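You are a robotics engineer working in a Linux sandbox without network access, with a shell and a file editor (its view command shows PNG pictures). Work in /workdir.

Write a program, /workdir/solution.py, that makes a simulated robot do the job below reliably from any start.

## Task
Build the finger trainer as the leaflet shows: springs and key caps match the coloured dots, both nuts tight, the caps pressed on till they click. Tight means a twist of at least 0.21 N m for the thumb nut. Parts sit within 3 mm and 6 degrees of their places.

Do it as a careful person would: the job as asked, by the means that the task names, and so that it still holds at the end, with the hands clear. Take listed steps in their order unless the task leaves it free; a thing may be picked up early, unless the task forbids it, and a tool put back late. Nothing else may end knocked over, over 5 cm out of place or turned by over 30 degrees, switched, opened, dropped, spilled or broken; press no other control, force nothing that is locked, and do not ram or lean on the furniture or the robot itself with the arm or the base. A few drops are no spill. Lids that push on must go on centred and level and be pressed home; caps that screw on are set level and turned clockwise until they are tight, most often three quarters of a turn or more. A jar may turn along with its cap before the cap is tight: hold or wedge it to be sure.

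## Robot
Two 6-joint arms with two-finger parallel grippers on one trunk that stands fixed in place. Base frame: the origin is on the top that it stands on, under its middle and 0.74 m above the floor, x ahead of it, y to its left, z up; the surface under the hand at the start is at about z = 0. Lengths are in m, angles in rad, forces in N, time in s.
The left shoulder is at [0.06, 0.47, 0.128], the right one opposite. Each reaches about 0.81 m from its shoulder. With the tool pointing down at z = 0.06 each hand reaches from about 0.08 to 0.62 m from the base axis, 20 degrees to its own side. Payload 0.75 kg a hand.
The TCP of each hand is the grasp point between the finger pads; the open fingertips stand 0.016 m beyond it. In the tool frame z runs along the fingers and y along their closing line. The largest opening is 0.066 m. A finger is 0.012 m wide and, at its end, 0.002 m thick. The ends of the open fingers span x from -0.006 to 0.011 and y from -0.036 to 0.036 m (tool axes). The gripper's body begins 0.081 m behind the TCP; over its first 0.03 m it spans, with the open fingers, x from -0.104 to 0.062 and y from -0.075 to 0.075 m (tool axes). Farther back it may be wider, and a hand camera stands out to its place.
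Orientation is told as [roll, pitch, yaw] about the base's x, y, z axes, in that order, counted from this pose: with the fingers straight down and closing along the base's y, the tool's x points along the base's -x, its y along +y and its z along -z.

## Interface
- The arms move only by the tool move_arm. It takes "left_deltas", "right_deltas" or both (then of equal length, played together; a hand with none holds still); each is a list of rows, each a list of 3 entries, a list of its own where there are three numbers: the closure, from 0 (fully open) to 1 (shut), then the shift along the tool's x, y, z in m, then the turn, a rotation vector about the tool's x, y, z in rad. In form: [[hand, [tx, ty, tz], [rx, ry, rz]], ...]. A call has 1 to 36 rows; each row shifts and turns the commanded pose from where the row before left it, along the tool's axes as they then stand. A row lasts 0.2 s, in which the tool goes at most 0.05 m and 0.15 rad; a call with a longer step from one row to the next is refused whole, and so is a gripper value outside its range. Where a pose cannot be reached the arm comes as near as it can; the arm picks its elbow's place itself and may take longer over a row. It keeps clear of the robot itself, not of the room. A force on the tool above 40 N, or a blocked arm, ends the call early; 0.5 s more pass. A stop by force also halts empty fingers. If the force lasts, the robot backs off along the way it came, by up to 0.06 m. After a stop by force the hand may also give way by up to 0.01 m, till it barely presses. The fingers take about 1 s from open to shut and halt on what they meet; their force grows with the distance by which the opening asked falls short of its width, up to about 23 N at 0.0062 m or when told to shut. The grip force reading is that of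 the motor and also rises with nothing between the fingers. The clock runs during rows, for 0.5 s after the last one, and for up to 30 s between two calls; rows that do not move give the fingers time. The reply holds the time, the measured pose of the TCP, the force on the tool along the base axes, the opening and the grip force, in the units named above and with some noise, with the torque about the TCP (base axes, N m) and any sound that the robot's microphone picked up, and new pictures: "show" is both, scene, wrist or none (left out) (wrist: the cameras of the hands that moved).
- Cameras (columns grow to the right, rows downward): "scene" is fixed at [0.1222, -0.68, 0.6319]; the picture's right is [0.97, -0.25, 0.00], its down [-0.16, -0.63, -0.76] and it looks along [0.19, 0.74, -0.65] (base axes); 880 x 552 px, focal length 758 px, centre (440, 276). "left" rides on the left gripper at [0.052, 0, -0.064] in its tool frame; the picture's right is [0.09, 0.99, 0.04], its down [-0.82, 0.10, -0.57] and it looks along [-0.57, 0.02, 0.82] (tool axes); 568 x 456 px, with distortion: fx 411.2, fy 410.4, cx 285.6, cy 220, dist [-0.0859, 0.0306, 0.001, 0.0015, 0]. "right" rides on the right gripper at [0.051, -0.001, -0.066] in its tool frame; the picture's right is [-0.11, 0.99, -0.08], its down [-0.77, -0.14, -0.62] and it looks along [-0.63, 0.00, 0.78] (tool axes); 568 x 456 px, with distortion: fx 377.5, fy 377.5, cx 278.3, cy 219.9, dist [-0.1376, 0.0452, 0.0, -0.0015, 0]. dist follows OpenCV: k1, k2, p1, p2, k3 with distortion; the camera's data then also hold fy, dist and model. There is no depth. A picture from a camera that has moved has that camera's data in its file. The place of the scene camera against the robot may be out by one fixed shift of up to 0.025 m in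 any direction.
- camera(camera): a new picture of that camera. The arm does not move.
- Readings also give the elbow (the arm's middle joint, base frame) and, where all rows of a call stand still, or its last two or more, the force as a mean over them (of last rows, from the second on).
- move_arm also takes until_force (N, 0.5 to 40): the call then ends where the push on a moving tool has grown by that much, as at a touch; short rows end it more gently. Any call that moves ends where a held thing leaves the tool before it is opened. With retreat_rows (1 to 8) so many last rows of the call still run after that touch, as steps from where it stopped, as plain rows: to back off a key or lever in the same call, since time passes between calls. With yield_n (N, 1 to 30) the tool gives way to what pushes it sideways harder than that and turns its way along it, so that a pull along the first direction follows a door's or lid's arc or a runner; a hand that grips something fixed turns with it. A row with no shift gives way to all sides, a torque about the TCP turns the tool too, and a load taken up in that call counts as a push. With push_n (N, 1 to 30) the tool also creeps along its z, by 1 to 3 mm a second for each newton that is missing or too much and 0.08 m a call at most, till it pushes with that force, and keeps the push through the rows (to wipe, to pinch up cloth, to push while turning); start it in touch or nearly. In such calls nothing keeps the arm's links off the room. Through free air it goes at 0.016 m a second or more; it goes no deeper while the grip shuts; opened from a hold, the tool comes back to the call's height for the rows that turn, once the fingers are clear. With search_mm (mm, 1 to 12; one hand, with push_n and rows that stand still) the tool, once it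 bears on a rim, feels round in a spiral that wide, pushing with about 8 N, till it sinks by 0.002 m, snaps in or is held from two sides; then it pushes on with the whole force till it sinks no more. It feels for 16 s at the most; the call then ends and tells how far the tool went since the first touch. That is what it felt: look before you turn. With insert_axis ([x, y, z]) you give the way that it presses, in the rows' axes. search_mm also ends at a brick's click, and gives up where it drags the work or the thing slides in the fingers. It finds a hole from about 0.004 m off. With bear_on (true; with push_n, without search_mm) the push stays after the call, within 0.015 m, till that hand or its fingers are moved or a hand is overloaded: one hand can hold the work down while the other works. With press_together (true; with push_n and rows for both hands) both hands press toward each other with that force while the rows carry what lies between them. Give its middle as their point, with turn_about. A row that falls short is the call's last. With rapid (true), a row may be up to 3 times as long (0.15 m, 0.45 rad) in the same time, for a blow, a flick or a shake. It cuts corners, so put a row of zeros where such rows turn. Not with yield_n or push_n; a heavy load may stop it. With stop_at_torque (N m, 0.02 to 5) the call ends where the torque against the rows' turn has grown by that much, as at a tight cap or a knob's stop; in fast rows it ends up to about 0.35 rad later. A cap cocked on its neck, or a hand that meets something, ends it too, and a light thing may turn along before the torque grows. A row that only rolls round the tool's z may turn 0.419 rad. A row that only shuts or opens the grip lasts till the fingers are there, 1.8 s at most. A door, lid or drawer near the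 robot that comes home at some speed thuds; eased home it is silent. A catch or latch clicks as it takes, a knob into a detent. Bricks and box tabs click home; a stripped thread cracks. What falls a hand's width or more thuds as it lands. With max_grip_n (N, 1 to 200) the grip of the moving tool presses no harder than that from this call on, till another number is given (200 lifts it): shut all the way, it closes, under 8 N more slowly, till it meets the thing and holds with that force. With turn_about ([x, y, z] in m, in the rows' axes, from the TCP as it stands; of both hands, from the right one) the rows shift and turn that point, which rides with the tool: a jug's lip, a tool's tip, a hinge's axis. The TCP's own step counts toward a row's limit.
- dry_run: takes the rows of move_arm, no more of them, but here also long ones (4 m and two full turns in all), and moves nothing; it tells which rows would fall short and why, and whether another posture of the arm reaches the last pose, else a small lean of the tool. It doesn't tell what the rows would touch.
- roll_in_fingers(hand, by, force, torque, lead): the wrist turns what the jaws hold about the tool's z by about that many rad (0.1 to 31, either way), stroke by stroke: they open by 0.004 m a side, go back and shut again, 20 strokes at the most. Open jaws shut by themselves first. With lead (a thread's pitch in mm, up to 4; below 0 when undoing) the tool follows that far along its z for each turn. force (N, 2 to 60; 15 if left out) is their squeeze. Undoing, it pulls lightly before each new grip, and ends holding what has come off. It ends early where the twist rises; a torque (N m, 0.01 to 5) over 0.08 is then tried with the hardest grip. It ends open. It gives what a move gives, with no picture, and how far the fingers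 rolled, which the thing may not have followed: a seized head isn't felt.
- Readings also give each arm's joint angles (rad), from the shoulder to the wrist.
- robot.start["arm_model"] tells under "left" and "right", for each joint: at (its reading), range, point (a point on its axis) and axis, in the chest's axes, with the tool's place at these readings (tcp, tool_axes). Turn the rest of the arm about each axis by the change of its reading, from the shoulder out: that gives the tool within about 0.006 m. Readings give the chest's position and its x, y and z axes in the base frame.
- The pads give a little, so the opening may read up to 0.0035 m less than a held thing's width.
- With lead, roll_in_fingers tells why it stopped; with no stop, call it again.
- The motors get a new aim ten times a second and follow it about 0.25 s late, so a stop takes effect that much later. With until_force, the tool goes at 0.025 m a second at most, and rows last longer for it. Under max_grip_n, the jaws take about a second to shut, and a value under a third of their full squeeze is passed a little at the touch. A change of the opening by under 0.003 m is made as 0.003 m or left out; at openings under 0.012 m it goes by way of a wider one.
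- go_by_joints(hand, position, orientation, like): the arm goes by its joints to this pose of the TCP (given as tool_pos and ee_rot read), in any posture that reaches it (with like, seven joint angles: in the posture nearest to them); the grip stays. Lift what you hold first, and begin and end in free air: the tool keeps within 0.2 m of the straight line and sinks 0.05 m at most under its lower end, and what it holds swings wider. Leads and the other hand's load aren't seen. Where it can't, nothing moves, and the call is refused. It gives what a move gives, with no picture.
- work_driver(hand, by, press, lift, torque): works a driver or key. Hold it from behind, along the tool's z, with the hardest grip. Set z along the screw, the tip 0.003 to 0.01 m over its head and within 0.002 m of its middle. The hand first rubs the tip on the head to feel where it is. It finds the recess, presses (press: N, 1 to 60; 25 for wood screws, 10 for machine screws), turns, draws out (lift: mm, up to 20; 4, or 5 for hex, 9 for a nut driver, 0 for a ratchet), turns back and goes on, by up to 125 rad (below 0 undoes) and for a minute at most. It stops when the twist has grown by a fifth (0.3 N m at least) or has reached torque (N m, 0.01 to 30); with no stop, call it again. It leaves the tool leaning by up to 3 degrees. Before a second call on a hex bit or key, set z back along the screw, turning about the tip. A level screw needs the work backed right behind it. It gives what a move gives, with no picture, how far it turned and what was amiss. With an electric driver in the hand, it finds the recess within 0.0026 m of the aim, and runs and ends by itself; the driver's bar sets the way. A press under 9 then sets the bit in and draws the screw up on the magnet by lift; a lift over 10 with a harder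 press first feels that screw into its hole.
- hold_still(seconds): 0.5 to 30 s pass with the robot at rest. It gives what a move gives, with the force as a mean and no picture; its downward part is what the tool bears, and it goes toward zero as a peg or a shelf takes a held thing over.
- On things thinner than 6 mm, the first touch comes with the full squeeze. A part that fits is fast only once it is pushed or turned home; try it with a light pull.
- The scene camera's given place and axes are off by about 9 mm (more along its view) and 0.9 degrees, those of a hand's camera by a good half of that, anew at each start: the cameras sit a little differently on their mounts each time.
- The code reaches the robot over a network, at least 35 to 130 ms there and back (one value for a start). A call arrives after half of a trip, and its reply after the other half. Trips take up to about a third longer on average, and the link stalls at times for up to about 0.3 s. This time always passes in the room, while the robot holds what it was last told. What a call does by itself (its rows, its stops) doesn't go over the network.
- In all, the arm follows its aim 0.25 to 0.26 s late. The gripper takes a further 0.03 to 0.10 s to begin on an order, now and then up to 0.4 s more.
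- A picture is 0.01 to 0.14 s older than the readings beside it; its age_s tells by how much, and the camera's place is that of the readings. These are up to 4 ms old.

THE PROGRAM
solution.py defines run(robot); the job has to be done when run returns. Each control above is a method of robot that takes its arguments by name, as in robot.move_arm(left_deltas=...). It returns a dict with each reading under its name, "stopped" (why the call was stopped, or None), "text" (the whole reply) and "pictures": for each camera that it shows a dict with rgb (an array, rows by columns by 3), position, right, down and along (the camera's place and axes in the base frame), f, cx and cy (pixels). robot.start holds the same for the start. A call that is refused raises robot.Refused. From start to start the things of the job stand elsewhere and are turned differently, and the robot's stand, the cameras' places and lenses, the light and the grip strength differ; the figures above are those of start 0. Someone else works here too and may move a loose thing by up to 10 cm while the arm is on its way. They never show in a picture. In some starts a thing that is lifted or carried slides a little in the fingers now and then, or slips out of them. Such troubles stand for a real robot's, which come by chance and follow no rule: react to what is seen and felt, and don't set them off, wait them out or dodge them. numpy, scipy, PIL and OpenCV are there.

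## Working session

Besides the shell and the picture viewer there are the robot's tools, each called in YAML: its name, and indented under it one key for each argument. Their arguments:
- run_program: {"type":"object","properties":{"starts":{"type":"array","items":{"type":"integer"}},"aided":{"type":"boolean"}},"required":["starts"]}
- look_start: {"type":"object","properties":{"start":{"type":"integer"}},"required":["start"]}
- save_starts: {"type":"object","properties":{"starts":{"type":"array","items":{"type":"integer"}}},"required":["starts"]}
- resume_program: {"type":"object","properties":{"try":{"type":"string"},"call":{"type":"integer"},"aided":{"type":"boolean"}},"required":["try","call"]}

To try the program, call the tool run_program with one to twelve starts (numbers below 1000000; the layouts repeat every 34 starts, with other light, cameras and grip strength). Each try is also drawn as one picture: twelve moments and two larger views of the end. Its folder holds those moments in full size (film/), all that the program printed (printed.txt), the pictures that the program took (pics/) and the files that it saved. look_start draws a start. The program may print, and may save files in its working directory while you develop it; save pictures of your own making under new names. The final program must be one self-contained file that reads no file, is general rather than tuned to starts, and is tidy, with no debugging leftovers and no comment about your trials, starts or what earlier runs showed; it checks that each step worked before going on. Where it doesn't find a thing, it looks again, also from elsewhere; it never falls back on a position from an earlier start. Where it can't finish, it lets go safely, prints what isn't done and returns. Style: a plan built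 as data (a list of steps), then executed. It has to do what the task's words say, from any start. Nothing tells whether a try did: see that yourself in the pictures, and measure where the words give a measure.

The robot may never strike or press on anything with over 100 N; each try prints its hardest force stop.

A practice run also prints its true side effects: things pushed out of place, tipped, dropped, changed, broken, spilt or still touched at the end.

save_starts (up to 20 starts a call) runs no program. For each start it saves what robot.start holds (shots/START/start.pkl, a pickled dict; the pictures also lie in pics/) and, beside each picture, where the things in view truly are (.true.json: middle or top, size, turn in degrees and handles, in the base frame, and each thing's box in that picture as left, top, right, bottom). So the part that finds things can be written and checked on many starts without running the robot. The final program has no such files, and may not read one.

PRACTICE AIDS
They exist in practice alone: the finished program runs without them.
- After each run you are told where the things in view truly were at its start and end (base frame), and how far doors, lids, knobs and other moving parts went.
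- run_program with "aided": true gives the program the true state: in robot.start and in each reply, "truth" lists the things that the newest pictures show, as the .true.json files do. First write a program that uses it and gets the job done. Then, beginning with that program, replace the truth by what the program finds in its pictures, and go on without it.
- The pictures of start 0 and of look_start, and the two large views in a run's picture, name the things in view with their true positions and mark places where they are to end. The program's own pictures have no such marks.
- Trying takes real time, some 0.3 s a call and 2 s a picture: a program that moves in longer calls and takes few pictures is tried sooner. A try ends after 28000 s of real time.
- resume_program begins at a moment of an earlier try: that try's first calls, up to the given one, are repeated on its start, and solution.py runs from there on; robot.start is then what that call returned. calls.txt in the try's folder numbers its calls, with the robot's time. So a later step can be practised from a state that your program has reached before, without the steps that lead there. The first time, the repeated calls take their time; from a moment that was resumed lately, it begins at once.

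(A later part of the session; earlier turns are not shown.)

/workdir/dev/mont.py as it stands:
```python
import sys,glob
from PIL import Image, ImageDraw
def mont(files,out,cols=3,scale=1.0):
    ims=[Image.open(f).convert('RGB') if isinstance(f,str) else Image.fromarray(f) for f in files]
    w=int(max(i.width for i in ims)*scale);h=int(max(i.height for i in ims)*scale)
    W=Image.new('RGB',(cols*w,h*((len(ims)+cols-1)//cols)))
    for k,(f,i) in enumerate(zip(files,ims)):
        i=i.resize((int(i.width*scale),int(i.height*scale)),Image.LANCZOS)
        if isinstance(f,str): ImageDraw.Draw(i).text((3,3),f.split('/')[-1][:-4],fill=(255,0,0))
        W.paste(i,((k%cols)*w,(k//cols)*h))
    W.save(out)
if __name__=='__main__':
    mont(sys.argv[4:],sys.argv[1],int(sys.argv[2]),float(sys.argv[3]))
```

```bash
cd /workdir && cat src/d_base.py src/e_shapes.py src/f_world.py
```

```text
# ------------------------------------------------- the base and calibration

# The kit's drawing, at scale 1, in the base's frame: x along the dots, y toward the pegs, z up from its top.
DOTS = np.array([[32 * i, -12, 0] for i in range(-2, 3)]) * MM
PEGS = np.array([[-64, 11, 0], [-32, 26, 0], [0, 32, 0], [32, 28, 0], [64, 18, 0]]) * MM
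STUDS = np.array([[-108, 22, 0], [108, 22, 0]]) * MM
PEG_HEIGHT, STUD_HEIGHT, BASE_THICKNESS = 8.7 * MM, 58.8 * MM, 18.3 * MM
BASE_HALF = np.array([124.6, 54.55]) * MM

# How far an arm may be from what it reads: joint offsets, the camera's turn and shift, the mount's tilt and shift.
ARM_SPREAD = np.r_[np.array([1, 0.7, 1, 2.5, 1.5, 2.5]) * DEG, [0.006] * 3, [5 * MM] * 3, [0.006] * 2, [4 * MM] * 3]

# Lean away from the shoulder, lean to the side and spin of the line of sight (degrees), and its height.
CALIBRATION_LOOKS = [(40, -25, 10, 0.20), (15, -15, 90, 0.23), (-5, 0, 160, 0.21), (25, 10, 125, 0.24),
                     (40, 25, -10, 0.19), (15, 15, -90, 0.21), (20, -15, -125, 0.21), (0, 0, -160, 0.27)]


def base_outline(scale, eye):
    x, y, z, corner = *BASE_HALF, -1.8 * MM, 16 * MM
    rim = [line((corner - x, -y, z), (x - corner, -y, z), count=30), line((x, corner - y, z), (x, y - corner, z)),
           line((x - corner, y, z), (corner - x, y, z), count=30), line((-x, y - corner, z), (-x, corner - y, z))]
    stud_tops = [circle(stud + STUD_HEIGHT * UP, 3.05 * MM) for stud in STUDS]
    outline = np.concatenate([circle(dot, 6.4 * MM, 1) for dot in DOTS]
                             + [circle(peg + PEG_HEIGHT * UP, 4.05 * MM, 1, 16) for peg in PEGS]
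                             + [far_side(np.concatenate(rim + stud_tops), eye / scale)])
    outline[:, :3] *= scale
    return outline


def white_rings(view, height):
    """Places on a level plane at which the picture shows a thin bright ring, as around each coloured dot."""
    cell = 0.7 * MM
    middle = view.eye + view.pose[:3, 2] * (height - view.eye[2]) / view.pose[2, 2]
    plane = middle + lattice(np.arange(-0.22, 0.22, cell), np.arange(-0.22, 0.22, cell), [0])[:, :, 0]
    image = view.sample(view.project(plane), view.pixels.min(2))

    def beside(radius, angle):
        return np.roll(image, np.round(radius * MM / cell * np.r_[np.cos(angle), np.sin(angle)]).astype(int), (0, 1))

    contrast = [np.max([beside(radius, angle) for radius in (4.9, 5.6, 6.3)], 0)
                - np.maximum(beside(2.5, angle), beside(8.8, angle)) for angle in np.arange(12) * np.pi / 6]
    return plane[tuple(peaks(np.sort(contrast, 0)[:4].mean(0), 15, 21)[:30].T)]


def find_base(view, height):
    """The base's pose and scale as one picture shows them if its top is at that height, or None."""
    rings, fits = white_rings(view, height), []
    for first, last in itertools.permutations(rings, 2):
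        scale = length(last - first) / length(DOTS[-1] - DOTS[0])
        if 0.75 < scale < 1.3 and length(np.linspace(first, last, 5)[:, None] - rings).min(1).max() < 4 * MM:
            rotation = about_z(np.arctan2(*(last - first)[1::-1]))
            guess = frame(rotation, first - rotation @ DOTS[0] * scale)
            fit = fit_pose(functools.partial(base_outline, scale), guess, [0.06] * 3 + [0.005] * 3, [view],
                           (8, 8, 6, 6, 4, 3, 2, 2))
            fits.append((fit, scale))
    return max((found for found in fits if found[0].support > 0.55), key=lambda found: found[0].support, default=None)


def calibrate(arms, sightings):
    """Sets the arms' joint offsets and camera mounts so that all sightings agree; gives the base's pose and scale."""
    _, first, first_scale = sightings[0]
    start = np.r_[first.pose[:2, 3], 0.023, np.arctan2(first.pose[1, 0], first.pose[0, 0]), first_scale, np.zeros(34)]
    spread = np.r_[1, 1, 0.006, 1, 1, ARM_SPREAD, ARM_SPREAD]
    noise = np.diag([0.003] * 3 + [0.0003] * 3) ** 2

    def unpack(x):
        settings = {arm: (own[:6], nudged(arm.given_mount, own[6:12]), arm.given_linkage.reseated(own[12:14], own[14:]))
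                    for arm, own in zip(arms, x[5:].reshape(2, -1))}
        return frame(about_z(x[3]), x[:3]), x[4], settings

    def misfits(x):
        base, scale, settings = unpack(x)
        errors = [(x - start) / spread]
        for (view, fit, own_scale), weight in zip(sightings, weights):
            offsets, mount, linkage = settings[view.arm]
            seen = invert(view.pose) @ fit.pose
            seen[:3, 3] *= scale / own_scale
            errors.append(step_to(base, linkage.pose(view.read_joints + offsets) @ mount @ seen) @ weight)
        return np.concatenate(errors)

    weights = [np.linalg.cholesky(np.linalg.inv(np.linalg.inv(fit.information) + noise)) for _, fit, _ in sightings]
    best = least_misfit(misfits, start)
    base, scale, settings = unpack(best)
    if len(sightings) > 15: log('cal', len(sightings), (best[:5] * 1e3).round(1), np.sqrt((misfits(best)[39:].reshape(-1, 6) ** 2).mean(0)))  # DEV
    for arm in arms:
        arm.offsets, arm.mount, arm.linkage = settings[arm]
    return base, scale


def calibrate_on_base(arms):
    """Shows the base to each hand camera from all round; gives its pose and scale."""
    sightings, base = [], None
    for arm in arms:
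        known = [] if base is None else [base[:3, 3]]
        for spot in known + [np.array([x, y, 0.023]) for x in (0.28, 0.38, 0.2) for y in (0, -0.1, 0.1)]:
            view = arm.look(arm.viewpoint(spot, 0.28, 25 * DEG))
            if found := find_base(view, spot[2]):
                sightings.append((view, *found))
                break
        else:
            raise Trouble(f"the {arm.name} camera does not find the base")
        for outward, sideways, spin, height in CALIBRATION_LOOKS:
            base, scale = calibrate(arms, sightings)
            pose = arm.viewpoint(base[:3, 3], height, outward * DEG, -arm.side * sideways * DEG, -arm.side * spin * DEG)
            if not arm.reaches(pose):
                log('  skipped')  # DEV
                continue
            view = arm.look(pose)
            if found := find_base(view, base[2, 3]):
                sightings.append((view, *found))
        base, scale = calibrate(arms, sightings)
        arm.go(arm.home)
    return base, scale


# ------------------------------------------------------------------ shapes

def rectangle(half, z, sign=0, corner=0.0):
    x, y = half
    return np.concatenate([line((corner - x, -y, z), (x - corner, -y, z), sign, 30),
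                           line((x, corner - y, z), (x, y - corner, z), sign),
                           line((x - corner, y, z), (corner - x, y, z), sign, 30),
                           line((-x, y - corner, z), (-x, corner - y, z), sign)])


def outside(*gaps):
    """Signed distance to a shape, from the gaps to it along axes at right angles."""
    return np.sqrt(sum(np.maximum(gap, 0) ** 2 for gap in gaps)) + np.minimum(functools.reduce(np.maximum, gaps), 0)


class Turned:
    """A round part. Its profile lists height and radius from the foot up; holes gives the radius at each end."""

    def __init__(self, profile, holes, scale):
        self.profile = np.array(profile) * scale * MM
        self.holes = np.array(holes) * scale * MM
        self.height, self.radius = self.profile.max(0)
        self.walls = [(z0, z1, r0) for (z0, r0), (z1, r1) in zip(self.profile, self.profile[1:]) if r0 == r1]

    def distance(self, points):
        r, z = length(points[..., :2]), points[..., 2]
        return np.min([outside(r - max(r0, r1), np.maximum(z0 - z, z - z1))
                       for (z0, r0), (z1, r1) in zip(self.profile, self.profile[1:]) if z1 > z0], 0)

    def outline(self, eye):
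        closed = np.r_[[[0, 0]], self.profile, [[self.height, 0]]]
        rise, flare = unit(np.diff(closed, axis=0)).T
        pieces = []
        for i, (z, r) in enumerate(self.profile):
            if flare[i] * rise[i + 1] > rise[i] * flare[i + 1]:
                ring = circle(z * UP, r, count=int(r / (0.25 * MM)))
                sight = unit(eye - ring[:, :3])
                radial = np.sum(sight[:, :2] * ring[:, :2], 1) / r
                below, above = (rise[j] * radial - flare[j] * sight[:, 2] > 0 for j in (i, i + 1))
                sharp = rise[i] * rise[i + 1] + flare[i] * flare[i + 1] < 0.1
                pieces.append(ring[below | above if sharp else below ^ above])
        for z0, z1, r in self.walls:
            if length(eye[:2]) > r + 0.2 * abs(eye[2]):
                for side in (-1, 1):
                    spoke = about_z(side * np.arccos(r / length(eye[:2]))) @ unit(eye * (1, 1, 0)) * r
                    count = int((z1 - z0) * length(unit(eye)[:2]) / (1.6 * MM))
                    pieces.append(line(*[spoke + z0 * UP, spoke + z1 * UP][::side], count=count))
        for z, hole, way in zip((0, self.height), self.holes, (-1, 1)):
            if hole and way * unit(eye - z * UP)[2] > 0.25:
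                pieces.append(circle(z * UP, hole, count=int(hole / (0.25 * MM))))
        outline = np.concatenate(pieces)
        return outline[~behind(self.distance, outline[:, :3], eye, self.height)]


class Slab:
    """A flat box, with its origin in the middle of its underside and round holes as x, y and radius."""

    def __init__(self, size, scale, holes=(), corner=0):
        self.half, self.height = np.array(size[:2]) * scale * MM / 2, size[2] * scale * MM
        self.holes, self.corner = np.reshape(holes, (-1, 3)) * scale * MM, corner * scale * MM
        self.radius = length(self.half)

    def distance(self, points):
        return outside(np.abs(points[..., 0]) - self.half[0], np.abs(points[..., 1]) - self.half[1],
                       np.abs(points[..., 2] - self.height / 2) - self.height / 2)

    def outline(self, eye):
        return np.concatenate([rectangle(self.half, self.height, corner=self.corner)]
                              + [circle((x, y, self.height), r) for x, y, r in self.holes])


def behind(distance, points, eye, depth):
    """Which points the eye cannot see, because a solid lies on the first stretch of the way to it."""
    way = points[:, None] + unit(eye - points)[:, None] * np.arange(2 * MM, depth, 2 * MM)[:, None]
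    return distance(way).min(1) < -0.2 * MM


def kit_shapes(scale):
    plate_holes = np.r_[np.c_[PEGS[:, :2] / MM, [6.95] * 5], np.c_[STUDS[:, :2] / MM, [4.45] * 2]] - (0, 22, 0)
    return {
        "spring": Turned([(0, 8), (0.9, 8.9), (29.1, 8.9), (30, 8)], (6.75, 6.75), scale),
        "plunger": Turned([(0, 4), (2.2, 5.9), (9.2, 5.9), (9.2, 10.9), (12.4, 10.9), (12.4, 6), (33.5, 6),
                           (35, 4.8), (35, 3.4), (42, 3.4), (43, 2.4)], (0, 0), scale),
        "spacer": Turned([(0, 9), (35, 9)], (4.3, 4.3), scale),
        "nut": Turned([(0, 13.3), (14.7, 13.3)], (4.05, 4.05), scale),
        "cap": Turned([(0, 11.9), (13.2, 11.9), (14, 11.2)], (3.6, 0), scale),
        "stud": Turned([(0, 4), (58.8, 4)], (0, 0), scale),
        "peg": Turned([(0, 6), (8.7, 6)], (0, 0), scale),
        "plate": Slab((244, 48, 6), scale, plate_holes),
        "rack": Slab((250, 30, 12), scale, [(50 * i, 0, 6.7) for i in range(-2, 3)]),
        "mat": Slab((546, 300, 10), scale, corner=16),
        "base": Slab((250, 110, 18.3), scale, corner=16),
    }


# ------------------------------------------------------ a model of the table

COLOURS = ("black", "blue", "green", "red", "yellow")
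HUES = {"red": 355, "yellow": 45, "green": 120, "blue": 220}
KIT = ([(kind, colour) for kind in ("spring", "cap") for colour in COLOURS]
       + [("plunger", "plain")] * 5 + [("spacer", "plain")] * 2 + [("nut", "yellow")] * 2 + [("plate", "plain")])
LEAST_MERIT = {"spring": 0.45, "plunger": 0.42, "spacer": 0.42, "nut": 0.5, "cap": 0.58}
STICK_HEIGHT, RACK_FLOOR = 12 * MM, 3 * MM


@dataclass(eq=False)
class Thing:
    kind: str
    shape: object
    pose: np.ndarray
    colour: str = "plain"
    merit: float = 1.0

    @property
    def middle(self):
        return apply(self.pose, self.shape.height / 2 * UP)

    @property
    def size(self):
        """The radius of a ball around the middle that holds it."""
        return np.hypot(self.shape.radius, self.shape.height / 2)

    def distance(self, points):
        return self.shape.distance(apply(invert(self.pose), points))


def colour_name(rgb, ground):
    """Names a colour that was seen against a ground of the given brightness."""
    hue, saturation, value = cv2.cvtColor(np.float32([[rgb]]), cv2.COLOR_RGB2HSV)[0, 0]
    if saturation < 0.3:
        return "black" if value < 0.72 * ground else "plain"
    return min(HUES, key=lambda name: abs((HUES[name] - hue + 180) % 360 - 180))


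def colours_at(points, views):
    """The median colour of the points, in each view that shows any."""
    seen = [view.sample(uv)[view.shows(uv)] for view in views for uv in [view.project(points)]]
    return [np.median(colours, 0) for colours in seen if len(colours)] or [np.zeros(3)]


def colour_of(thing, views):
    colours = []
    for view in views:
        rim = apply(thing.pose, thing.shape.outline(apply(invert(thing.pose), view.eye))[:, :3])
        colours += colours_at(rim + 0.13 * (thing.middle - rim), [view])
    ground = colours_at(circle(thing.middle, thing.size + 10 * MM)[:, :3], views)
    thing.hsv = cv2.cvtColor(np.float32([[np.median(colours, 0)]]), cv2.COLOR_RGB2HSV)[0, 0] / (1, 1, np.median(ground, 0).max())  # DEV
    return colour_name(np.median(colours, 0), np.median(ground, 0).max())


def best_views(views, point, count=6):
    return sorted((view for view in views if view.shows(view.project(point))),
                  key=lambda view: length(view.eye - point))[:count]


def resting(shape, rotation, floor):
    """The pose of a round part that is turned so, has its middle over the origin and touches the floor."""
    z, r = shape.profile.T
    lowest = np.min((z - shape.height / 2) * rotation[2, 2] - r * length(rotation[2, :2]))
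    return frame(rotation, (floor - lowest) * UP - rotation[:, 2] * shape.height / 2)


def toppled_turns(kind):
    """The ways in which a part may lie, or lean on something, when it does not stand level."""
    turns = [(tilt, yaw) for tilt in (55, 67, 79, 91, 103) for yaw in range(0, 360, 10)]
    if kind != "plunger":
        turns = [(90, yaw) for yaw in range(0, 180, 10)]
        turns += [(tilt, yaw) for tilt in (22, 45, 68) for yaw in range(0, 360, 15)]
    return [about_z(yaw * DEG) @ about_y(tilt * DEG) for tilt, yaw in turns]


def end_for_end(part):
    return part.pose @ frame(about_y(np.pi), part.shape.height * UP)


def top_shade(shape, pose, views):
    """How bright the middle of a part's top is against the rest of that end: low for a hole, None if unseen."""
    top = shape.height * UP
    shades = [np.sum(colours_at(apply(pose, circle(top, 0.15 * shape.radius)[:, :3]), [view]))
              / (np.sum(colours_at(apply(pose, circle(top, 0.55 * shape.radius)[:, :3]), [view])) + 1)
              for view in views if unit(apply(invert(pose), view.eye) - top)[2] > 0.3]
    return np.median(shades) if shades else None


def turn_cap_right(cap, views):
    """A cap's outline is much the same either way up; its hole tells which end is the foot."""
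    top, foot = (top_shade(cap.shape, pose, views) or 0.62 for pose in (cap.pose, end_for_end(cap)))
    cap.shade = top, foot  # DEV
    if top < foot:
        cap.pose = end_for_end(cap)


class World:
    """Where things are: the mat, the rack, the base, the loose parts and those already mounted."""

    def __init__(self, base, scale):
        self.base, self.scale, self.shapes = base, scale, kit_shapes(scale)
        self.mat_top = base[2, 3] - self.shapes["base"].height
        self.table = self.mat_top - self.shapes["mat"].height
        self.mat = self.rack = None
        self.loose, self.mounted = [], []

    def on_base(self, point):
        """A pose on the base, from a point of the drawing."""
        return self.base @ frame(None, self.scale * np.asarray(point))

    def move_base(self, base):
        for part in self.mounted:
            part.pose = base @ invert(self.base) @ part.pose
        self.base = base

    def solids(self, *but):
        fixed = [("base", -BASE_THICKNESS * UP)] + [("stud", stud) for stud in STUDS] + [("peg", peg) for peg in PEGS]
        things = [Thing(kind, self.shapes[kind], self.on_base(point)) for kind, point in fixed]
        return [thing for thing in things + [self.mat, self.rack] + self.loose + self.mounted if thing and thing not in but]

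    def hidden(self, *but):
        """A test for points that lie behind known things."""
        def test(points, eye):
            middle, reach = points.mean(0), np.ptp(points, axis=0).max() + 0.09
            near = [thing for thing in self.solids(self.mat, *but) if thing.distance(middle) < reach]
            return behind(lambda way: np.min([np.ones(way.shape[:-1])] + [thing.distance(way) for thing in near], 0),
                          points, eye, 0.09)
        return test

    def edge_field(self, views):
        eyes = np.array([view.eye[:2] for view in views])
        return EdgeField(views, [*eyes.min(0) - 0.12, self.table], [*eyes.max(0) + 0.12, self.table + 0.06])

    def is_taken(self, thing):
        return any(other.distance(thing.middle) < 4 * MM for other in self.solids(thing))

    def candidates(self, edges, kind, poses, spread, count):
        """Things of a kind that the views seem to show, where nothing else is known to be."""
        shape, found = self.shapes[kind], []
        for _, pose in edges.search(shape.outline, poses, 8 * count):
            thing = Thing(kind, shape, pose)
            views = best_views(edges.views, thing.middle) if isinstance(shape, Turned) else edges.views
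            if len(found) < count and len(views) > 1 and (kind == "mat" or not self.is_taken(thing)):
                fit = fit_pose(shape.outline, pose, spread, views, (4, 3, 2, 2))
                thing.pose, thing.merit = fit.pose, (fit.support + fit.weakest) / 2
                if isinstance(shape, Turned):
                    thing.colour = colour_of(thing, views)
                found.append(thing)
        return found

    def find_slab(self, edges, kind, floor, yaws):
        poses = [frame(about_z(yaw * DEG), floor * UP) for yaw in yaws]
        found = self.candidates(edges, kind, poses, [1e-4, 1e-4, 0.03, 4 * MM, 4 * MM, 0.05 * MM], 4)
        best = max(found, key=lambda thing: thing.merit, default=None)
        log('slab', kind, np.sort([t.merit for t in found])[::-1], best and best.middle * 1e3)  # DEV
        return best if best and best.merit > 0.25 else None

    def find_furniture(self, edges):
        self.mat = self.find_slab(edges, "mat", self.table, np.arange(70, 110, 0.6))
        if not self.mat:
            raise Trouble("the mat is not to be seen")
        self.rack = self.find_slab(edges, "rack", self.mat_top, np.arange(66, 114, 1.2))

    def missing(self):
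        known = [(part.kind, part.colour) for part in self.loose + self.mounted]
        return collections.Counter(KIT) - collections.Counter(known)

    def find_parts(self, edges):
        """Adds the missing parts that the views show: those that stand first, then those that lie."""
        if self.missing()["plate", "plain"]:
            plate = self.find_slab(edges, "plate", self.mat_top + self.scale * STICK_HEIGHT, np.arange(0, 360, 1.5))
            self.loose += [plate] if plate and plate.merit > 0.55 else []
        for standing in (True, False):
            spread = [0.005, 0.005, 0.001, 2 * MM, 2 * MM, 0.3 * MM] if standing else [0.1, 0.1, 0.001, 2 * MM, 2 * MM, 2 * MM]
            found = []
            for kind in sorted({kind for kind, _ in self.missing()} - {"plate"}):
                floors = [self.table, self.mat_top]
                if kind == "plunger":
                    floors.append(self.mat_top + RACK_FLOOR if standing else np.mean(floors))
                for floor in floors:
                    poses = [resting(self.shapes[kind], rotation, floor)
                             for rotation in ([np.eye(3)] if standing else toppled_turns(kind))]
                    found += self.candidates(edges, kind, poses, spread, 14)
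            self.rejected = []  # DEV
            for thing in sorted(found, key=lambda thing: -thing.merit):
                wanted = self.missing()[thing.kind, thing.colour] and not self.is_taken(thing)
                if wanted and thing.merit > (LEAST_MERIT[thing.kind] if standing else 0.33):
                    self.loose.append(thing)
                    if thing.kind == "cap":
                        turn_cap_right(thing, best_views(edges.views, thing.middle))
                elif not self.is_taken(thing) and (thing.kind, thing.colour) in KIT:  # DEV
                    self.rejected.append(thing)  # DEV
```

```bash
cd /workdir && cat src/g_grasps.py dev/load.py dev/ed.py dev/par
```

```text
# ------------------------------------------------------------------ grasps

PAD = np.array([3.3, 0, 9.5]) * MM
GRIP_HEIGHT = {"spring": 22, "plunger": 25, "spacer": 27, "nut": 9.5, "cap": 9, "plate": 2.5}
REVERSIBLE = ("spring", "spacer", "nut")
HOVER = 0.045
RELAY_COST, MOST_COST = 2.5, 40.0

# The gripper's rail, camera, housing and wrist, as boxes in the tool's frame.
HAND_BOXES = np.array([[(-23, -78, -100), (23, 78, -74)], [(38, -14, -100), (63, 14, -72)],
                       [(-104, -24, -135), (-23, 24, -92)], [(-40, -35, -235), (40, 35, -100)]]) * MM


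@dataclass
class Move:
    """One arm takes a part from its start to a target, with a grasp: the tool's pose in the part's frame."""
    arm: Arm
    start: np.ndarray
    grasp: np.ndarray
    opening: float
    target: np.ndarray
    cost: float


def grip_width(thing):
    if isinstance(thing.shape, Slab):
        return 2 * thing.shape.half[1]
    return 2 * max(thing.shape.walls, key=lambda wall: wall[1] - wall[0])[2]


@functools.lru_cache(None)
def hand_points(opening):
    points = []
    for side in (-1, 1):
        corners = finger_corners(opening, side)
        for first, last, count in zip(corners, corners[1:], (9, 3, 2)):
            for section in np.linspace(first, last, count, endpoint=False):
                for a, b in zip(section, np.roll(section, 1, 0)):
                    points += list(np.linspace(a, b, int(length(b - a) / (9 * MM)) + 1, endpoint=False))
    for low, high in HAND_BOXES:
        grid = lattice(*(np.linspace(a, b, int((b - a) / (16 * MM)) + 2) for a, b in zip(low, high)))
        points += list(grid[np.any((grid == low) | (grid == high), -1)])
    return np.array(points)


def crowding(world, poses, opening, part):
    """For each tool pose, a cost that grows as the hand comes near anything but the part."""
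    local = hand_points(round(opening, 4))
    points = poses[:, None, :3, 3] + np.einsum("nij,pj->npi", poses[:, :3, :3], local)
    margins = np.minimum(0.1 * (FINGER[0, 0] - local[:, 2]), 10 * MM)
    gaps = [np.min(points[..., 2] - margins, 1) - world.table + 3 * MM]
    rows, columns = np.nonzero(points[..., 2] < world.table + 0.135)
    points, margins = points[rows, columns], margins[columns]

    def least(chosen, values):
        result = np.ones(len(poses))
        np.minimum.at(result, rows[chosen], values)
        return result

    for thing in world.solids(part):
        flat = isinstance(thing.shape, Slab)
        near = np.nonzero(points[:, 2] < thing.middle[2] + (thing.shape.height if flat else thing.size) + 0.025)[0]
        near = near[length(points[near] - thing.middle) < thing.size + 0.025]
        gaps.append(least(near, thing.distance(points[near]) - margins[near]) + (3 * MM if flat else -3 * MM))
    gaps = np.array(gaps)
    cost = np.sum(np.exp(-gaps / (3 * MM)), 0) + 10 * np.clip(1 - gaps[0] / (3 * MM), 0, None)

    # What stands around the mat is not modelled, so the hand would rather not reach out there low down.
    beyond = np.minimum(world.mat.distance(np.c_[points[:, :2], np.full(len(points), world.mat_top)]) - 12 * MM,
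                        length(points[:, :2] - poses[rows, :2, 3]) - 20 * MM)
    intrusion = np.minimum(beyond, world.table + 0.125 - points[:, 2])
    return cost + 2 * np.tanh(np.maximum(-least(slice(None), -intrusion), 0) / 0.03)


def pose_costs(world, arm, poses, opening, part):
    """What it costs to work at each tool pose, coming down on it from above."""
    raised = frame(None, HOVER * UP) @ poses
    costs = np.full(poses.shape[:-2], np.inf)
    able = arm.reaches(poses) & arm.reaches(raised, 0.004) & (poses[..., 2, 2] < -0.15)
    if able.any():
        q = arm.linkage.joints(poses[able])
        costs[able] = (crowding(world, poses[able], opening, part) + 0.02 * q[:, 5] ** 2 + 0.1 * q[:, 3] ** 2
                       + np.exp(-arm.linkage.spare_reach(poses[able]) / 0.012) + np.arccos(-poses[able][:, 2, 2] * 0.9999) ** 2)
    return costs


def spins(part):
    """The turns about its axis that leave a part as it is."""
    angles = np.arange(0, 360, 10) if isinstance(part.shape, Turned) else [0]
    return np.array([frame(about_z(angle * DEG)) for angle in angles])


def grasps_of(world, part, toppled):
    """Grasps that pitch the hand about its closing line; a spin of the part gives the others."""
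    pitches = np.r_[-170:-80:15, -80:81:5, 95:171:15] if toppled else np.arange(-40, 41, 10)
    grasps = [frame(about_y(pitch * DEG) @ DOWN, GRIP_HEIGHT[part.kind] * world.scale * MM * UP)
              @ frame(None, -PAD - (abs(pitch) > 35) * 2.5 * MM * UP) for pitch in pitches]
    if part.kind == "plate":
        grasps += [frame(about_z(np.pi)) @ grasp for grasp in grasps]
    return np.array(grasps)


def relay_poses(world, part, toppled):
    """Poses on free spots between the arms, at which a part can change hands or be gripped anew."""
    spots = lattice(np.arange(0.12, 0.5, 0.005), np.arange(-0.25, 0.25, 0.005), [world.mat_top]).reshape(-1, 3)
    inside = -outside(*(np.abs(apply(invert(world.mat.pose), spots)[:, :2]) - world.mat.shape.half).T)
    room = np.min([thing.distance(spots + 8 * MM * UP) for thing in world.solids(part, world.mat)], 0)
    merit = np.minimum(np.minimum(room, np.abs(inside) + 12 * MM), 0.04) - 0.08 * np.abs(spots[:, 1])
    rotations = [np.eye(3)]
    if toppled:
        tilt = (103 if part.kind == "plunger" else 90) * DEG
        rotations += [about_z(yaw * DEG) @ about_y(tilt) for yaw in range(0, 360, 60)]
    poses = []
    for _ in range(2):
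        best = merit.argmax()
        floor = world.mat_top if inside[best] > 0 else world.table
        poses += [shifted(resting(part.shape, rotation, floor), spots[best] * (1, 1, 0)) for rotation in rotations]
        merit[length(spots - spots[best]) < 0.12] = -1
    return poses


def next_move(world, arms, part, seat):
    """The first of the moves that bring a part to its seat at the least cost."""
    toppled = part.pose[2, 2] < 0.9
    grasps, turns = grasps_of(world, part, toppled), spins(part)
    width = grip_width(part)

    def costs_at(pose, room):
        tools = pose @ turns[None] @ grasps[:, None]
        return np.array([pose_costs(world, arm, tools, width + room, part) for arm in arms])

    starts = [part.pose] + [end_for_end(part)] * int(toppled and part.kind in REVERSIBLE)
    ways = list(itertools.product(starts, (12 * MM, 6 * MM)))
    picks = np.array([costs_at(pose, room) + 0.6 * (room < 10 * MM) for pose, room in ways])
    targets, drops = [seat], [costs_at(seat, 7 * MM).min(2)]
    if part.kind == "nut":
        drops[0][:, grasps[:, 2, 2] > -0.999] = np.inf
    if np.min(picks.min((0, 3)) + drops[0]) > picks.min() + RELAY_COST:
        relays = relay_poses(world, part, toppled)
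        there = np.array([costs_at(pose, 12 * MM).min(2) for pose in relays])
        onward = np.min(there + drops[0], (1, 2))
        onward = np.minimum(onward, np.min(np.min(there[:, None] + there, (2, 3)) + RELAY_COST + onward, 1))
        targets += relays
        drops += list(there + RELAY_COST + onward[:, None, None])
    totals = picks[:, None] + np.array(drops)[..., None]
    way, target, arm, grasp, spin = np.unravel_index(totals.argmin(), totals.shape)
    pose, room = ways[way]
    return Move(arms[arm], pose @ turns[spin], grasps[grasp], width + room, targets[target], totals.min())


import glob,sys,pickle,time
sys.path.insert(0,'/workdir/dev')
QUIET=[False]
def log(*a):
    if not QUIET[0]: print(*a)
for _f in sorted(glob.glob('/workdir/src/[a-z]_*.py')): exec(compile(open(_f).read(),_f,'exec'))
from mont import mont
np.set_printoptions(suppress=True,linewidth=200,precision=2)
def fat(o):
    o=dict(o);o['pictures']={c:{**p,'rgb':cv2.imdecode(p['rgb'],1)} for c,p in o['pictures'].items()};return o
def rec(run): return pickle.load(open(f'/workdir/runs/{run}/rec.pkl','rb'))
class Fake:
    class Refused(Exception): pass
    def __init__(s,start): s.start=start;s.o=start
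    def camera(s,camera): return s.o
def view_of(arm,o):
    arm.robot.o=o
    if arm.name+'_ee_rot' in o: arm.take(o)
    return arm.look()
def sub(f,a,b):
    f='/workdir/src/'+[x for x in __import__('os').listdir('/workdir/src') if x.startswith(f)][0] if '/' not in f else f
    s=open(f).read();assert s.count(a)==1,(f,s.count(a),a);open(f,'w').write(s.replace(a,b))
#!/bin/bash
export OMP_NUM_THREADS=1 OPENBLAS_NUM_THREADS=1; python $1 0 & python $1 1; wait
```

run_program:
  starts: [2,10,4]

```text
start 2: the program ran to its end; ended at 602 s after 347 calls; force stops 0; side effects: none; picture: runs/011_start2/film.png
truly, at the start (base frame, m): trainer base middle [0.274, -0.023, 0.046], turned -99.0 degrees; black spring middle [0.346, 0.124, 0.022], turned 95.0 degrees; plunger middle [0.464, 0.138, 0.028], turned -75.0 degrees; blue spring middle [0.388, 0.122, 0.022], turned 38.0 degrees; plunger middle [0.514, 0.005, 0.028], turned 100.0 degrees; green spring middle [0.423, 0.195, 0.022], turned 177.0 degrees; plunger middle [0.511, -0.079, 0.028], turned -28.0 degrees; red spring middle [0.322, 0.197, 0.022], turned -4.0 degrees; plunger middle [0.477, -0.096, 0.031], turned -167.0 degrees; yellow spring middle [0.284, 0.143, 0.022], turned 82.0 degrees; plunger middle [0.473, -0.148, 0.031], turned 59.0 degrees; guide plate middle [0.411, -0.041, 0.022], turned 70.0 degrees; spacer middle [0.315, 0.228, 0.024], turned 147.0 degrees; spacer middle [0.339, -0.265, 0.024], turned 119.0 degrees; black key cap middle [0.265, -0.212, 0.013], turned -130.0 degrees; blue key cap middle [0.439, 0.108, 0.013], turned -41.0 degrees
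truly, at the end (base frame, m): trainer base middle [0.274, -0.023, 0.046], turned -99.0 degrees; black spring middle [0.297, 0.04, 0.04], turned -15.0 degrees; plunger middle [0.296, 0.041, 0.069], turned -174.0 degrees; plunger middle [0.282, -0.092, 0.056], turned 161.0 degrees; plunger middle [0.298, -0.061, 0.069], turned 43.0 degrees; red spring middle [0.298, -0.061, 0.04], turned 146.0 degrees; plunger middle [0.307, 0.005, 0.069], turned -85.0 degrees; yellow spring middle [0.363, 0.118, 0.022], turned 109.0 degrees; plunger middle [0.308, -0.028, 0.069], turned 138.0 degrees; guide plate middle [0.298, -0.026, 0.07], turned -99.0 degrees; spacer middle [0.316, 0.083, 0.043], turned -115.0 degrees; spacer middle [0.279, -0.137, 0.043], turned 148.0 degrees; black key cap middle [0.265, -0.212, 0.013], turned -130.0 degrees; blue key cap middle [0.438, 0.108, 0.013], turned -41.0 degrees; green key cap middle [0.476, -0.299, 0.013], turned 64.0 degrees; red key cap middle [0.369, -0.199, 0.013], turned 33.0 degrees

start 10: the program ran to its end; ended at 663 s after 394 calls; force stops 0; side effects: none; picture: runs/011_start10/film.png
truly, at the start (base frame, m): trainer base middle [0.285, -0.051, 0.042], turned -84.0 degrees; black spring middle [0.334, 0.174, 0.017], turned -145.0 degrees; plunger middle [0.445, 0.218, 0.024], turned -131.0 degrees; blue spring middle [0.236, 0.144, 0.017], turned 90.0 degrees; plunger middle [0.502, 0.014, 0.024], turned -48.0 degrees; green spring middle [0.326, -0.294, 0.017], turned 148.0 degrees; plunger middle [0.521, -0.135, 0.024], turned 72.0 degrees; red spring middle [0.279, 0.211, 0.017], turned 140.0 degrees; plunger middle [0.515, -0.025, 0.024], turned 154.0 degrees; yellow spring middle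 [0.318, 0.203, 0.017], turned -10.0 degrees; plunger middle [0.499, -0.181, 0.024], turned -32.0 degrees; guide plate middle [0.407, -0.033, 0.017], turned -86.0 degrees; spacer middle [0.271, 0.125, 0.02], turned 153.0 degrees; spacer middle [0.369, 0.159, 0.02], turned -46.0 degrees; black key cap middle [0.388, -0.22, 0.009], turned 36.0 degrees; blue key cap middle [0.341, -0.202, 0.009], turned -54.0 degrees
truly, at the end (base frame, m): trainer base middle [0.285, -0.051, 0.042], turned -84.0 degrees; black spring middle [0.289, 0.016, 0.036], turned 161.0 degrees; plunger middle [0.312, -0.116, 0.065], turned 144.0 degrees; blue spring middle [0.266, -0.037, 0.03], turned 6.0 degrees; plunger middle [0.289, 0.016, 0.065], turned 9.0 degrees; plunger middle [0.318, -0.048, 0.065], turned 166.0 degrees; plunger middle [0.308, -0.015, 0.052], turned -119.0 degrees; yellow spring middle [0.311, -0.116, 0.036], turned -167.0 degrees; plunger middle [0.318, -0.081, 0.065], turned 34.0 degrees; guide plate middle [0.308, -0.048, 0.06], turned -84.0 degrees; black key cap middle [0.388, -0.22, 0.009], turned 36.0 degrees; blue key cap middle [0.341, -0.202, 0.009], turned -54.0 degrees; green key cap middle [0.505, -0.248, 0.009], turned -8.0 degrees; red key cap middle [0.454, -0.276, 0.009], turned -9.0 degrees; yellow key cap middle [0.433, -0.21, 0.009], turned -75.0 degrees; thumb nut middle [0.437, 0.122, 0.009], turned -50.0 degrees

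start 4: the program ran to its end; ended at 622 s after 342 calls; force stops 0; side effects: none; picture: runs/011_start4/film.png
truly, at the start (base frame, m): trainer base middle [0.278, 0.011, 0.048], turned -89.0 degrees; black spring middle [0.372, -0.234, 0.025], turned 46.0 degrees; blue spring middle [0.288, 0.261, 0.025], turned -125.0 degrees; plunger middle [0.466, 0.066, 0.034], turned 136.0 degrees; green spring middle [0.352, 0.28, 0.025], turned 92.0 degrees; plunger middle [0.502, -0.006, 0.031], turned 74.0 degrees; red spring middle [0.357, 0.212, 0.025], turned -84.0 degrees; plunger middle [0.502, -0.044, 0.031], turned -135.0 degrees; yellow spring middle [0.249, 0.253, 0.025], turned -14.0 degrees; plunger middle [0.532, -0.104, 0.015], turned -134.0 degrees; guide plate middle [0.401, 0.012, 0.025], turned 105.0 degrees; spacer middle [0.332, 0.161, 0.027], turned -50.0 degrees; spacer middle [0.265, 0.153, 0.027], turned 145.0 degrees; black key cap middle [0.442, -0.222, 0.016], turned 71.0 degrees; blue key cap middle [0.252, -0.212, 0.016], turned -71.0 degrees; green key cap middle [0.49, -0.203, 0.016], turned -145.0 degrees
truly, at the end (base frame, m): trainer base middle [0.278, 0.011, 0.048], turned -89.0 degrees; black spring middle [0.288, 0.076, 0.043], turned -173.0 degrees; plunger middle [0.298, -0.053, 0.071], turned -139.0 degrees; blue spring middle [0.304, 0.044, 0.043], turned 77.0 degrees; plunger middle [0.289, 0.076, 0.071], turned 106.0 degrees; plunger middle [0.305, 0.044, 0.071], turned 157.0 degrees; plunger middle [0.311, 0.012, 0.071], turned -57.0 degrees; yellow spring middle [0.298, -0.053, 0.043], turned 110.0 degrees; plunger middle [0.308, -0.021, 0.071], turned -13.0 degrees; guide plate middle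 [0.302, 0.011, 0.079], turned -90.0 degrees; spacer middle [0.299, 0.121, 0.045], turned 96.0 degrees; black key cap middle [0.442, -0.221, 0.016], turned 71.0 degrees; blue key cap middle [0.252, -0.212, 0.016], turned -71.0 degrees; green key cap middle [0.49, -0.203, 0.016], turned -145.0 degrees; red key cap middle [0.328, -0.167, 0.016], turned -39.0 degrees; yellow key cap middle [0.386, -0.182, 0.016], turned -124.0 degrees
```

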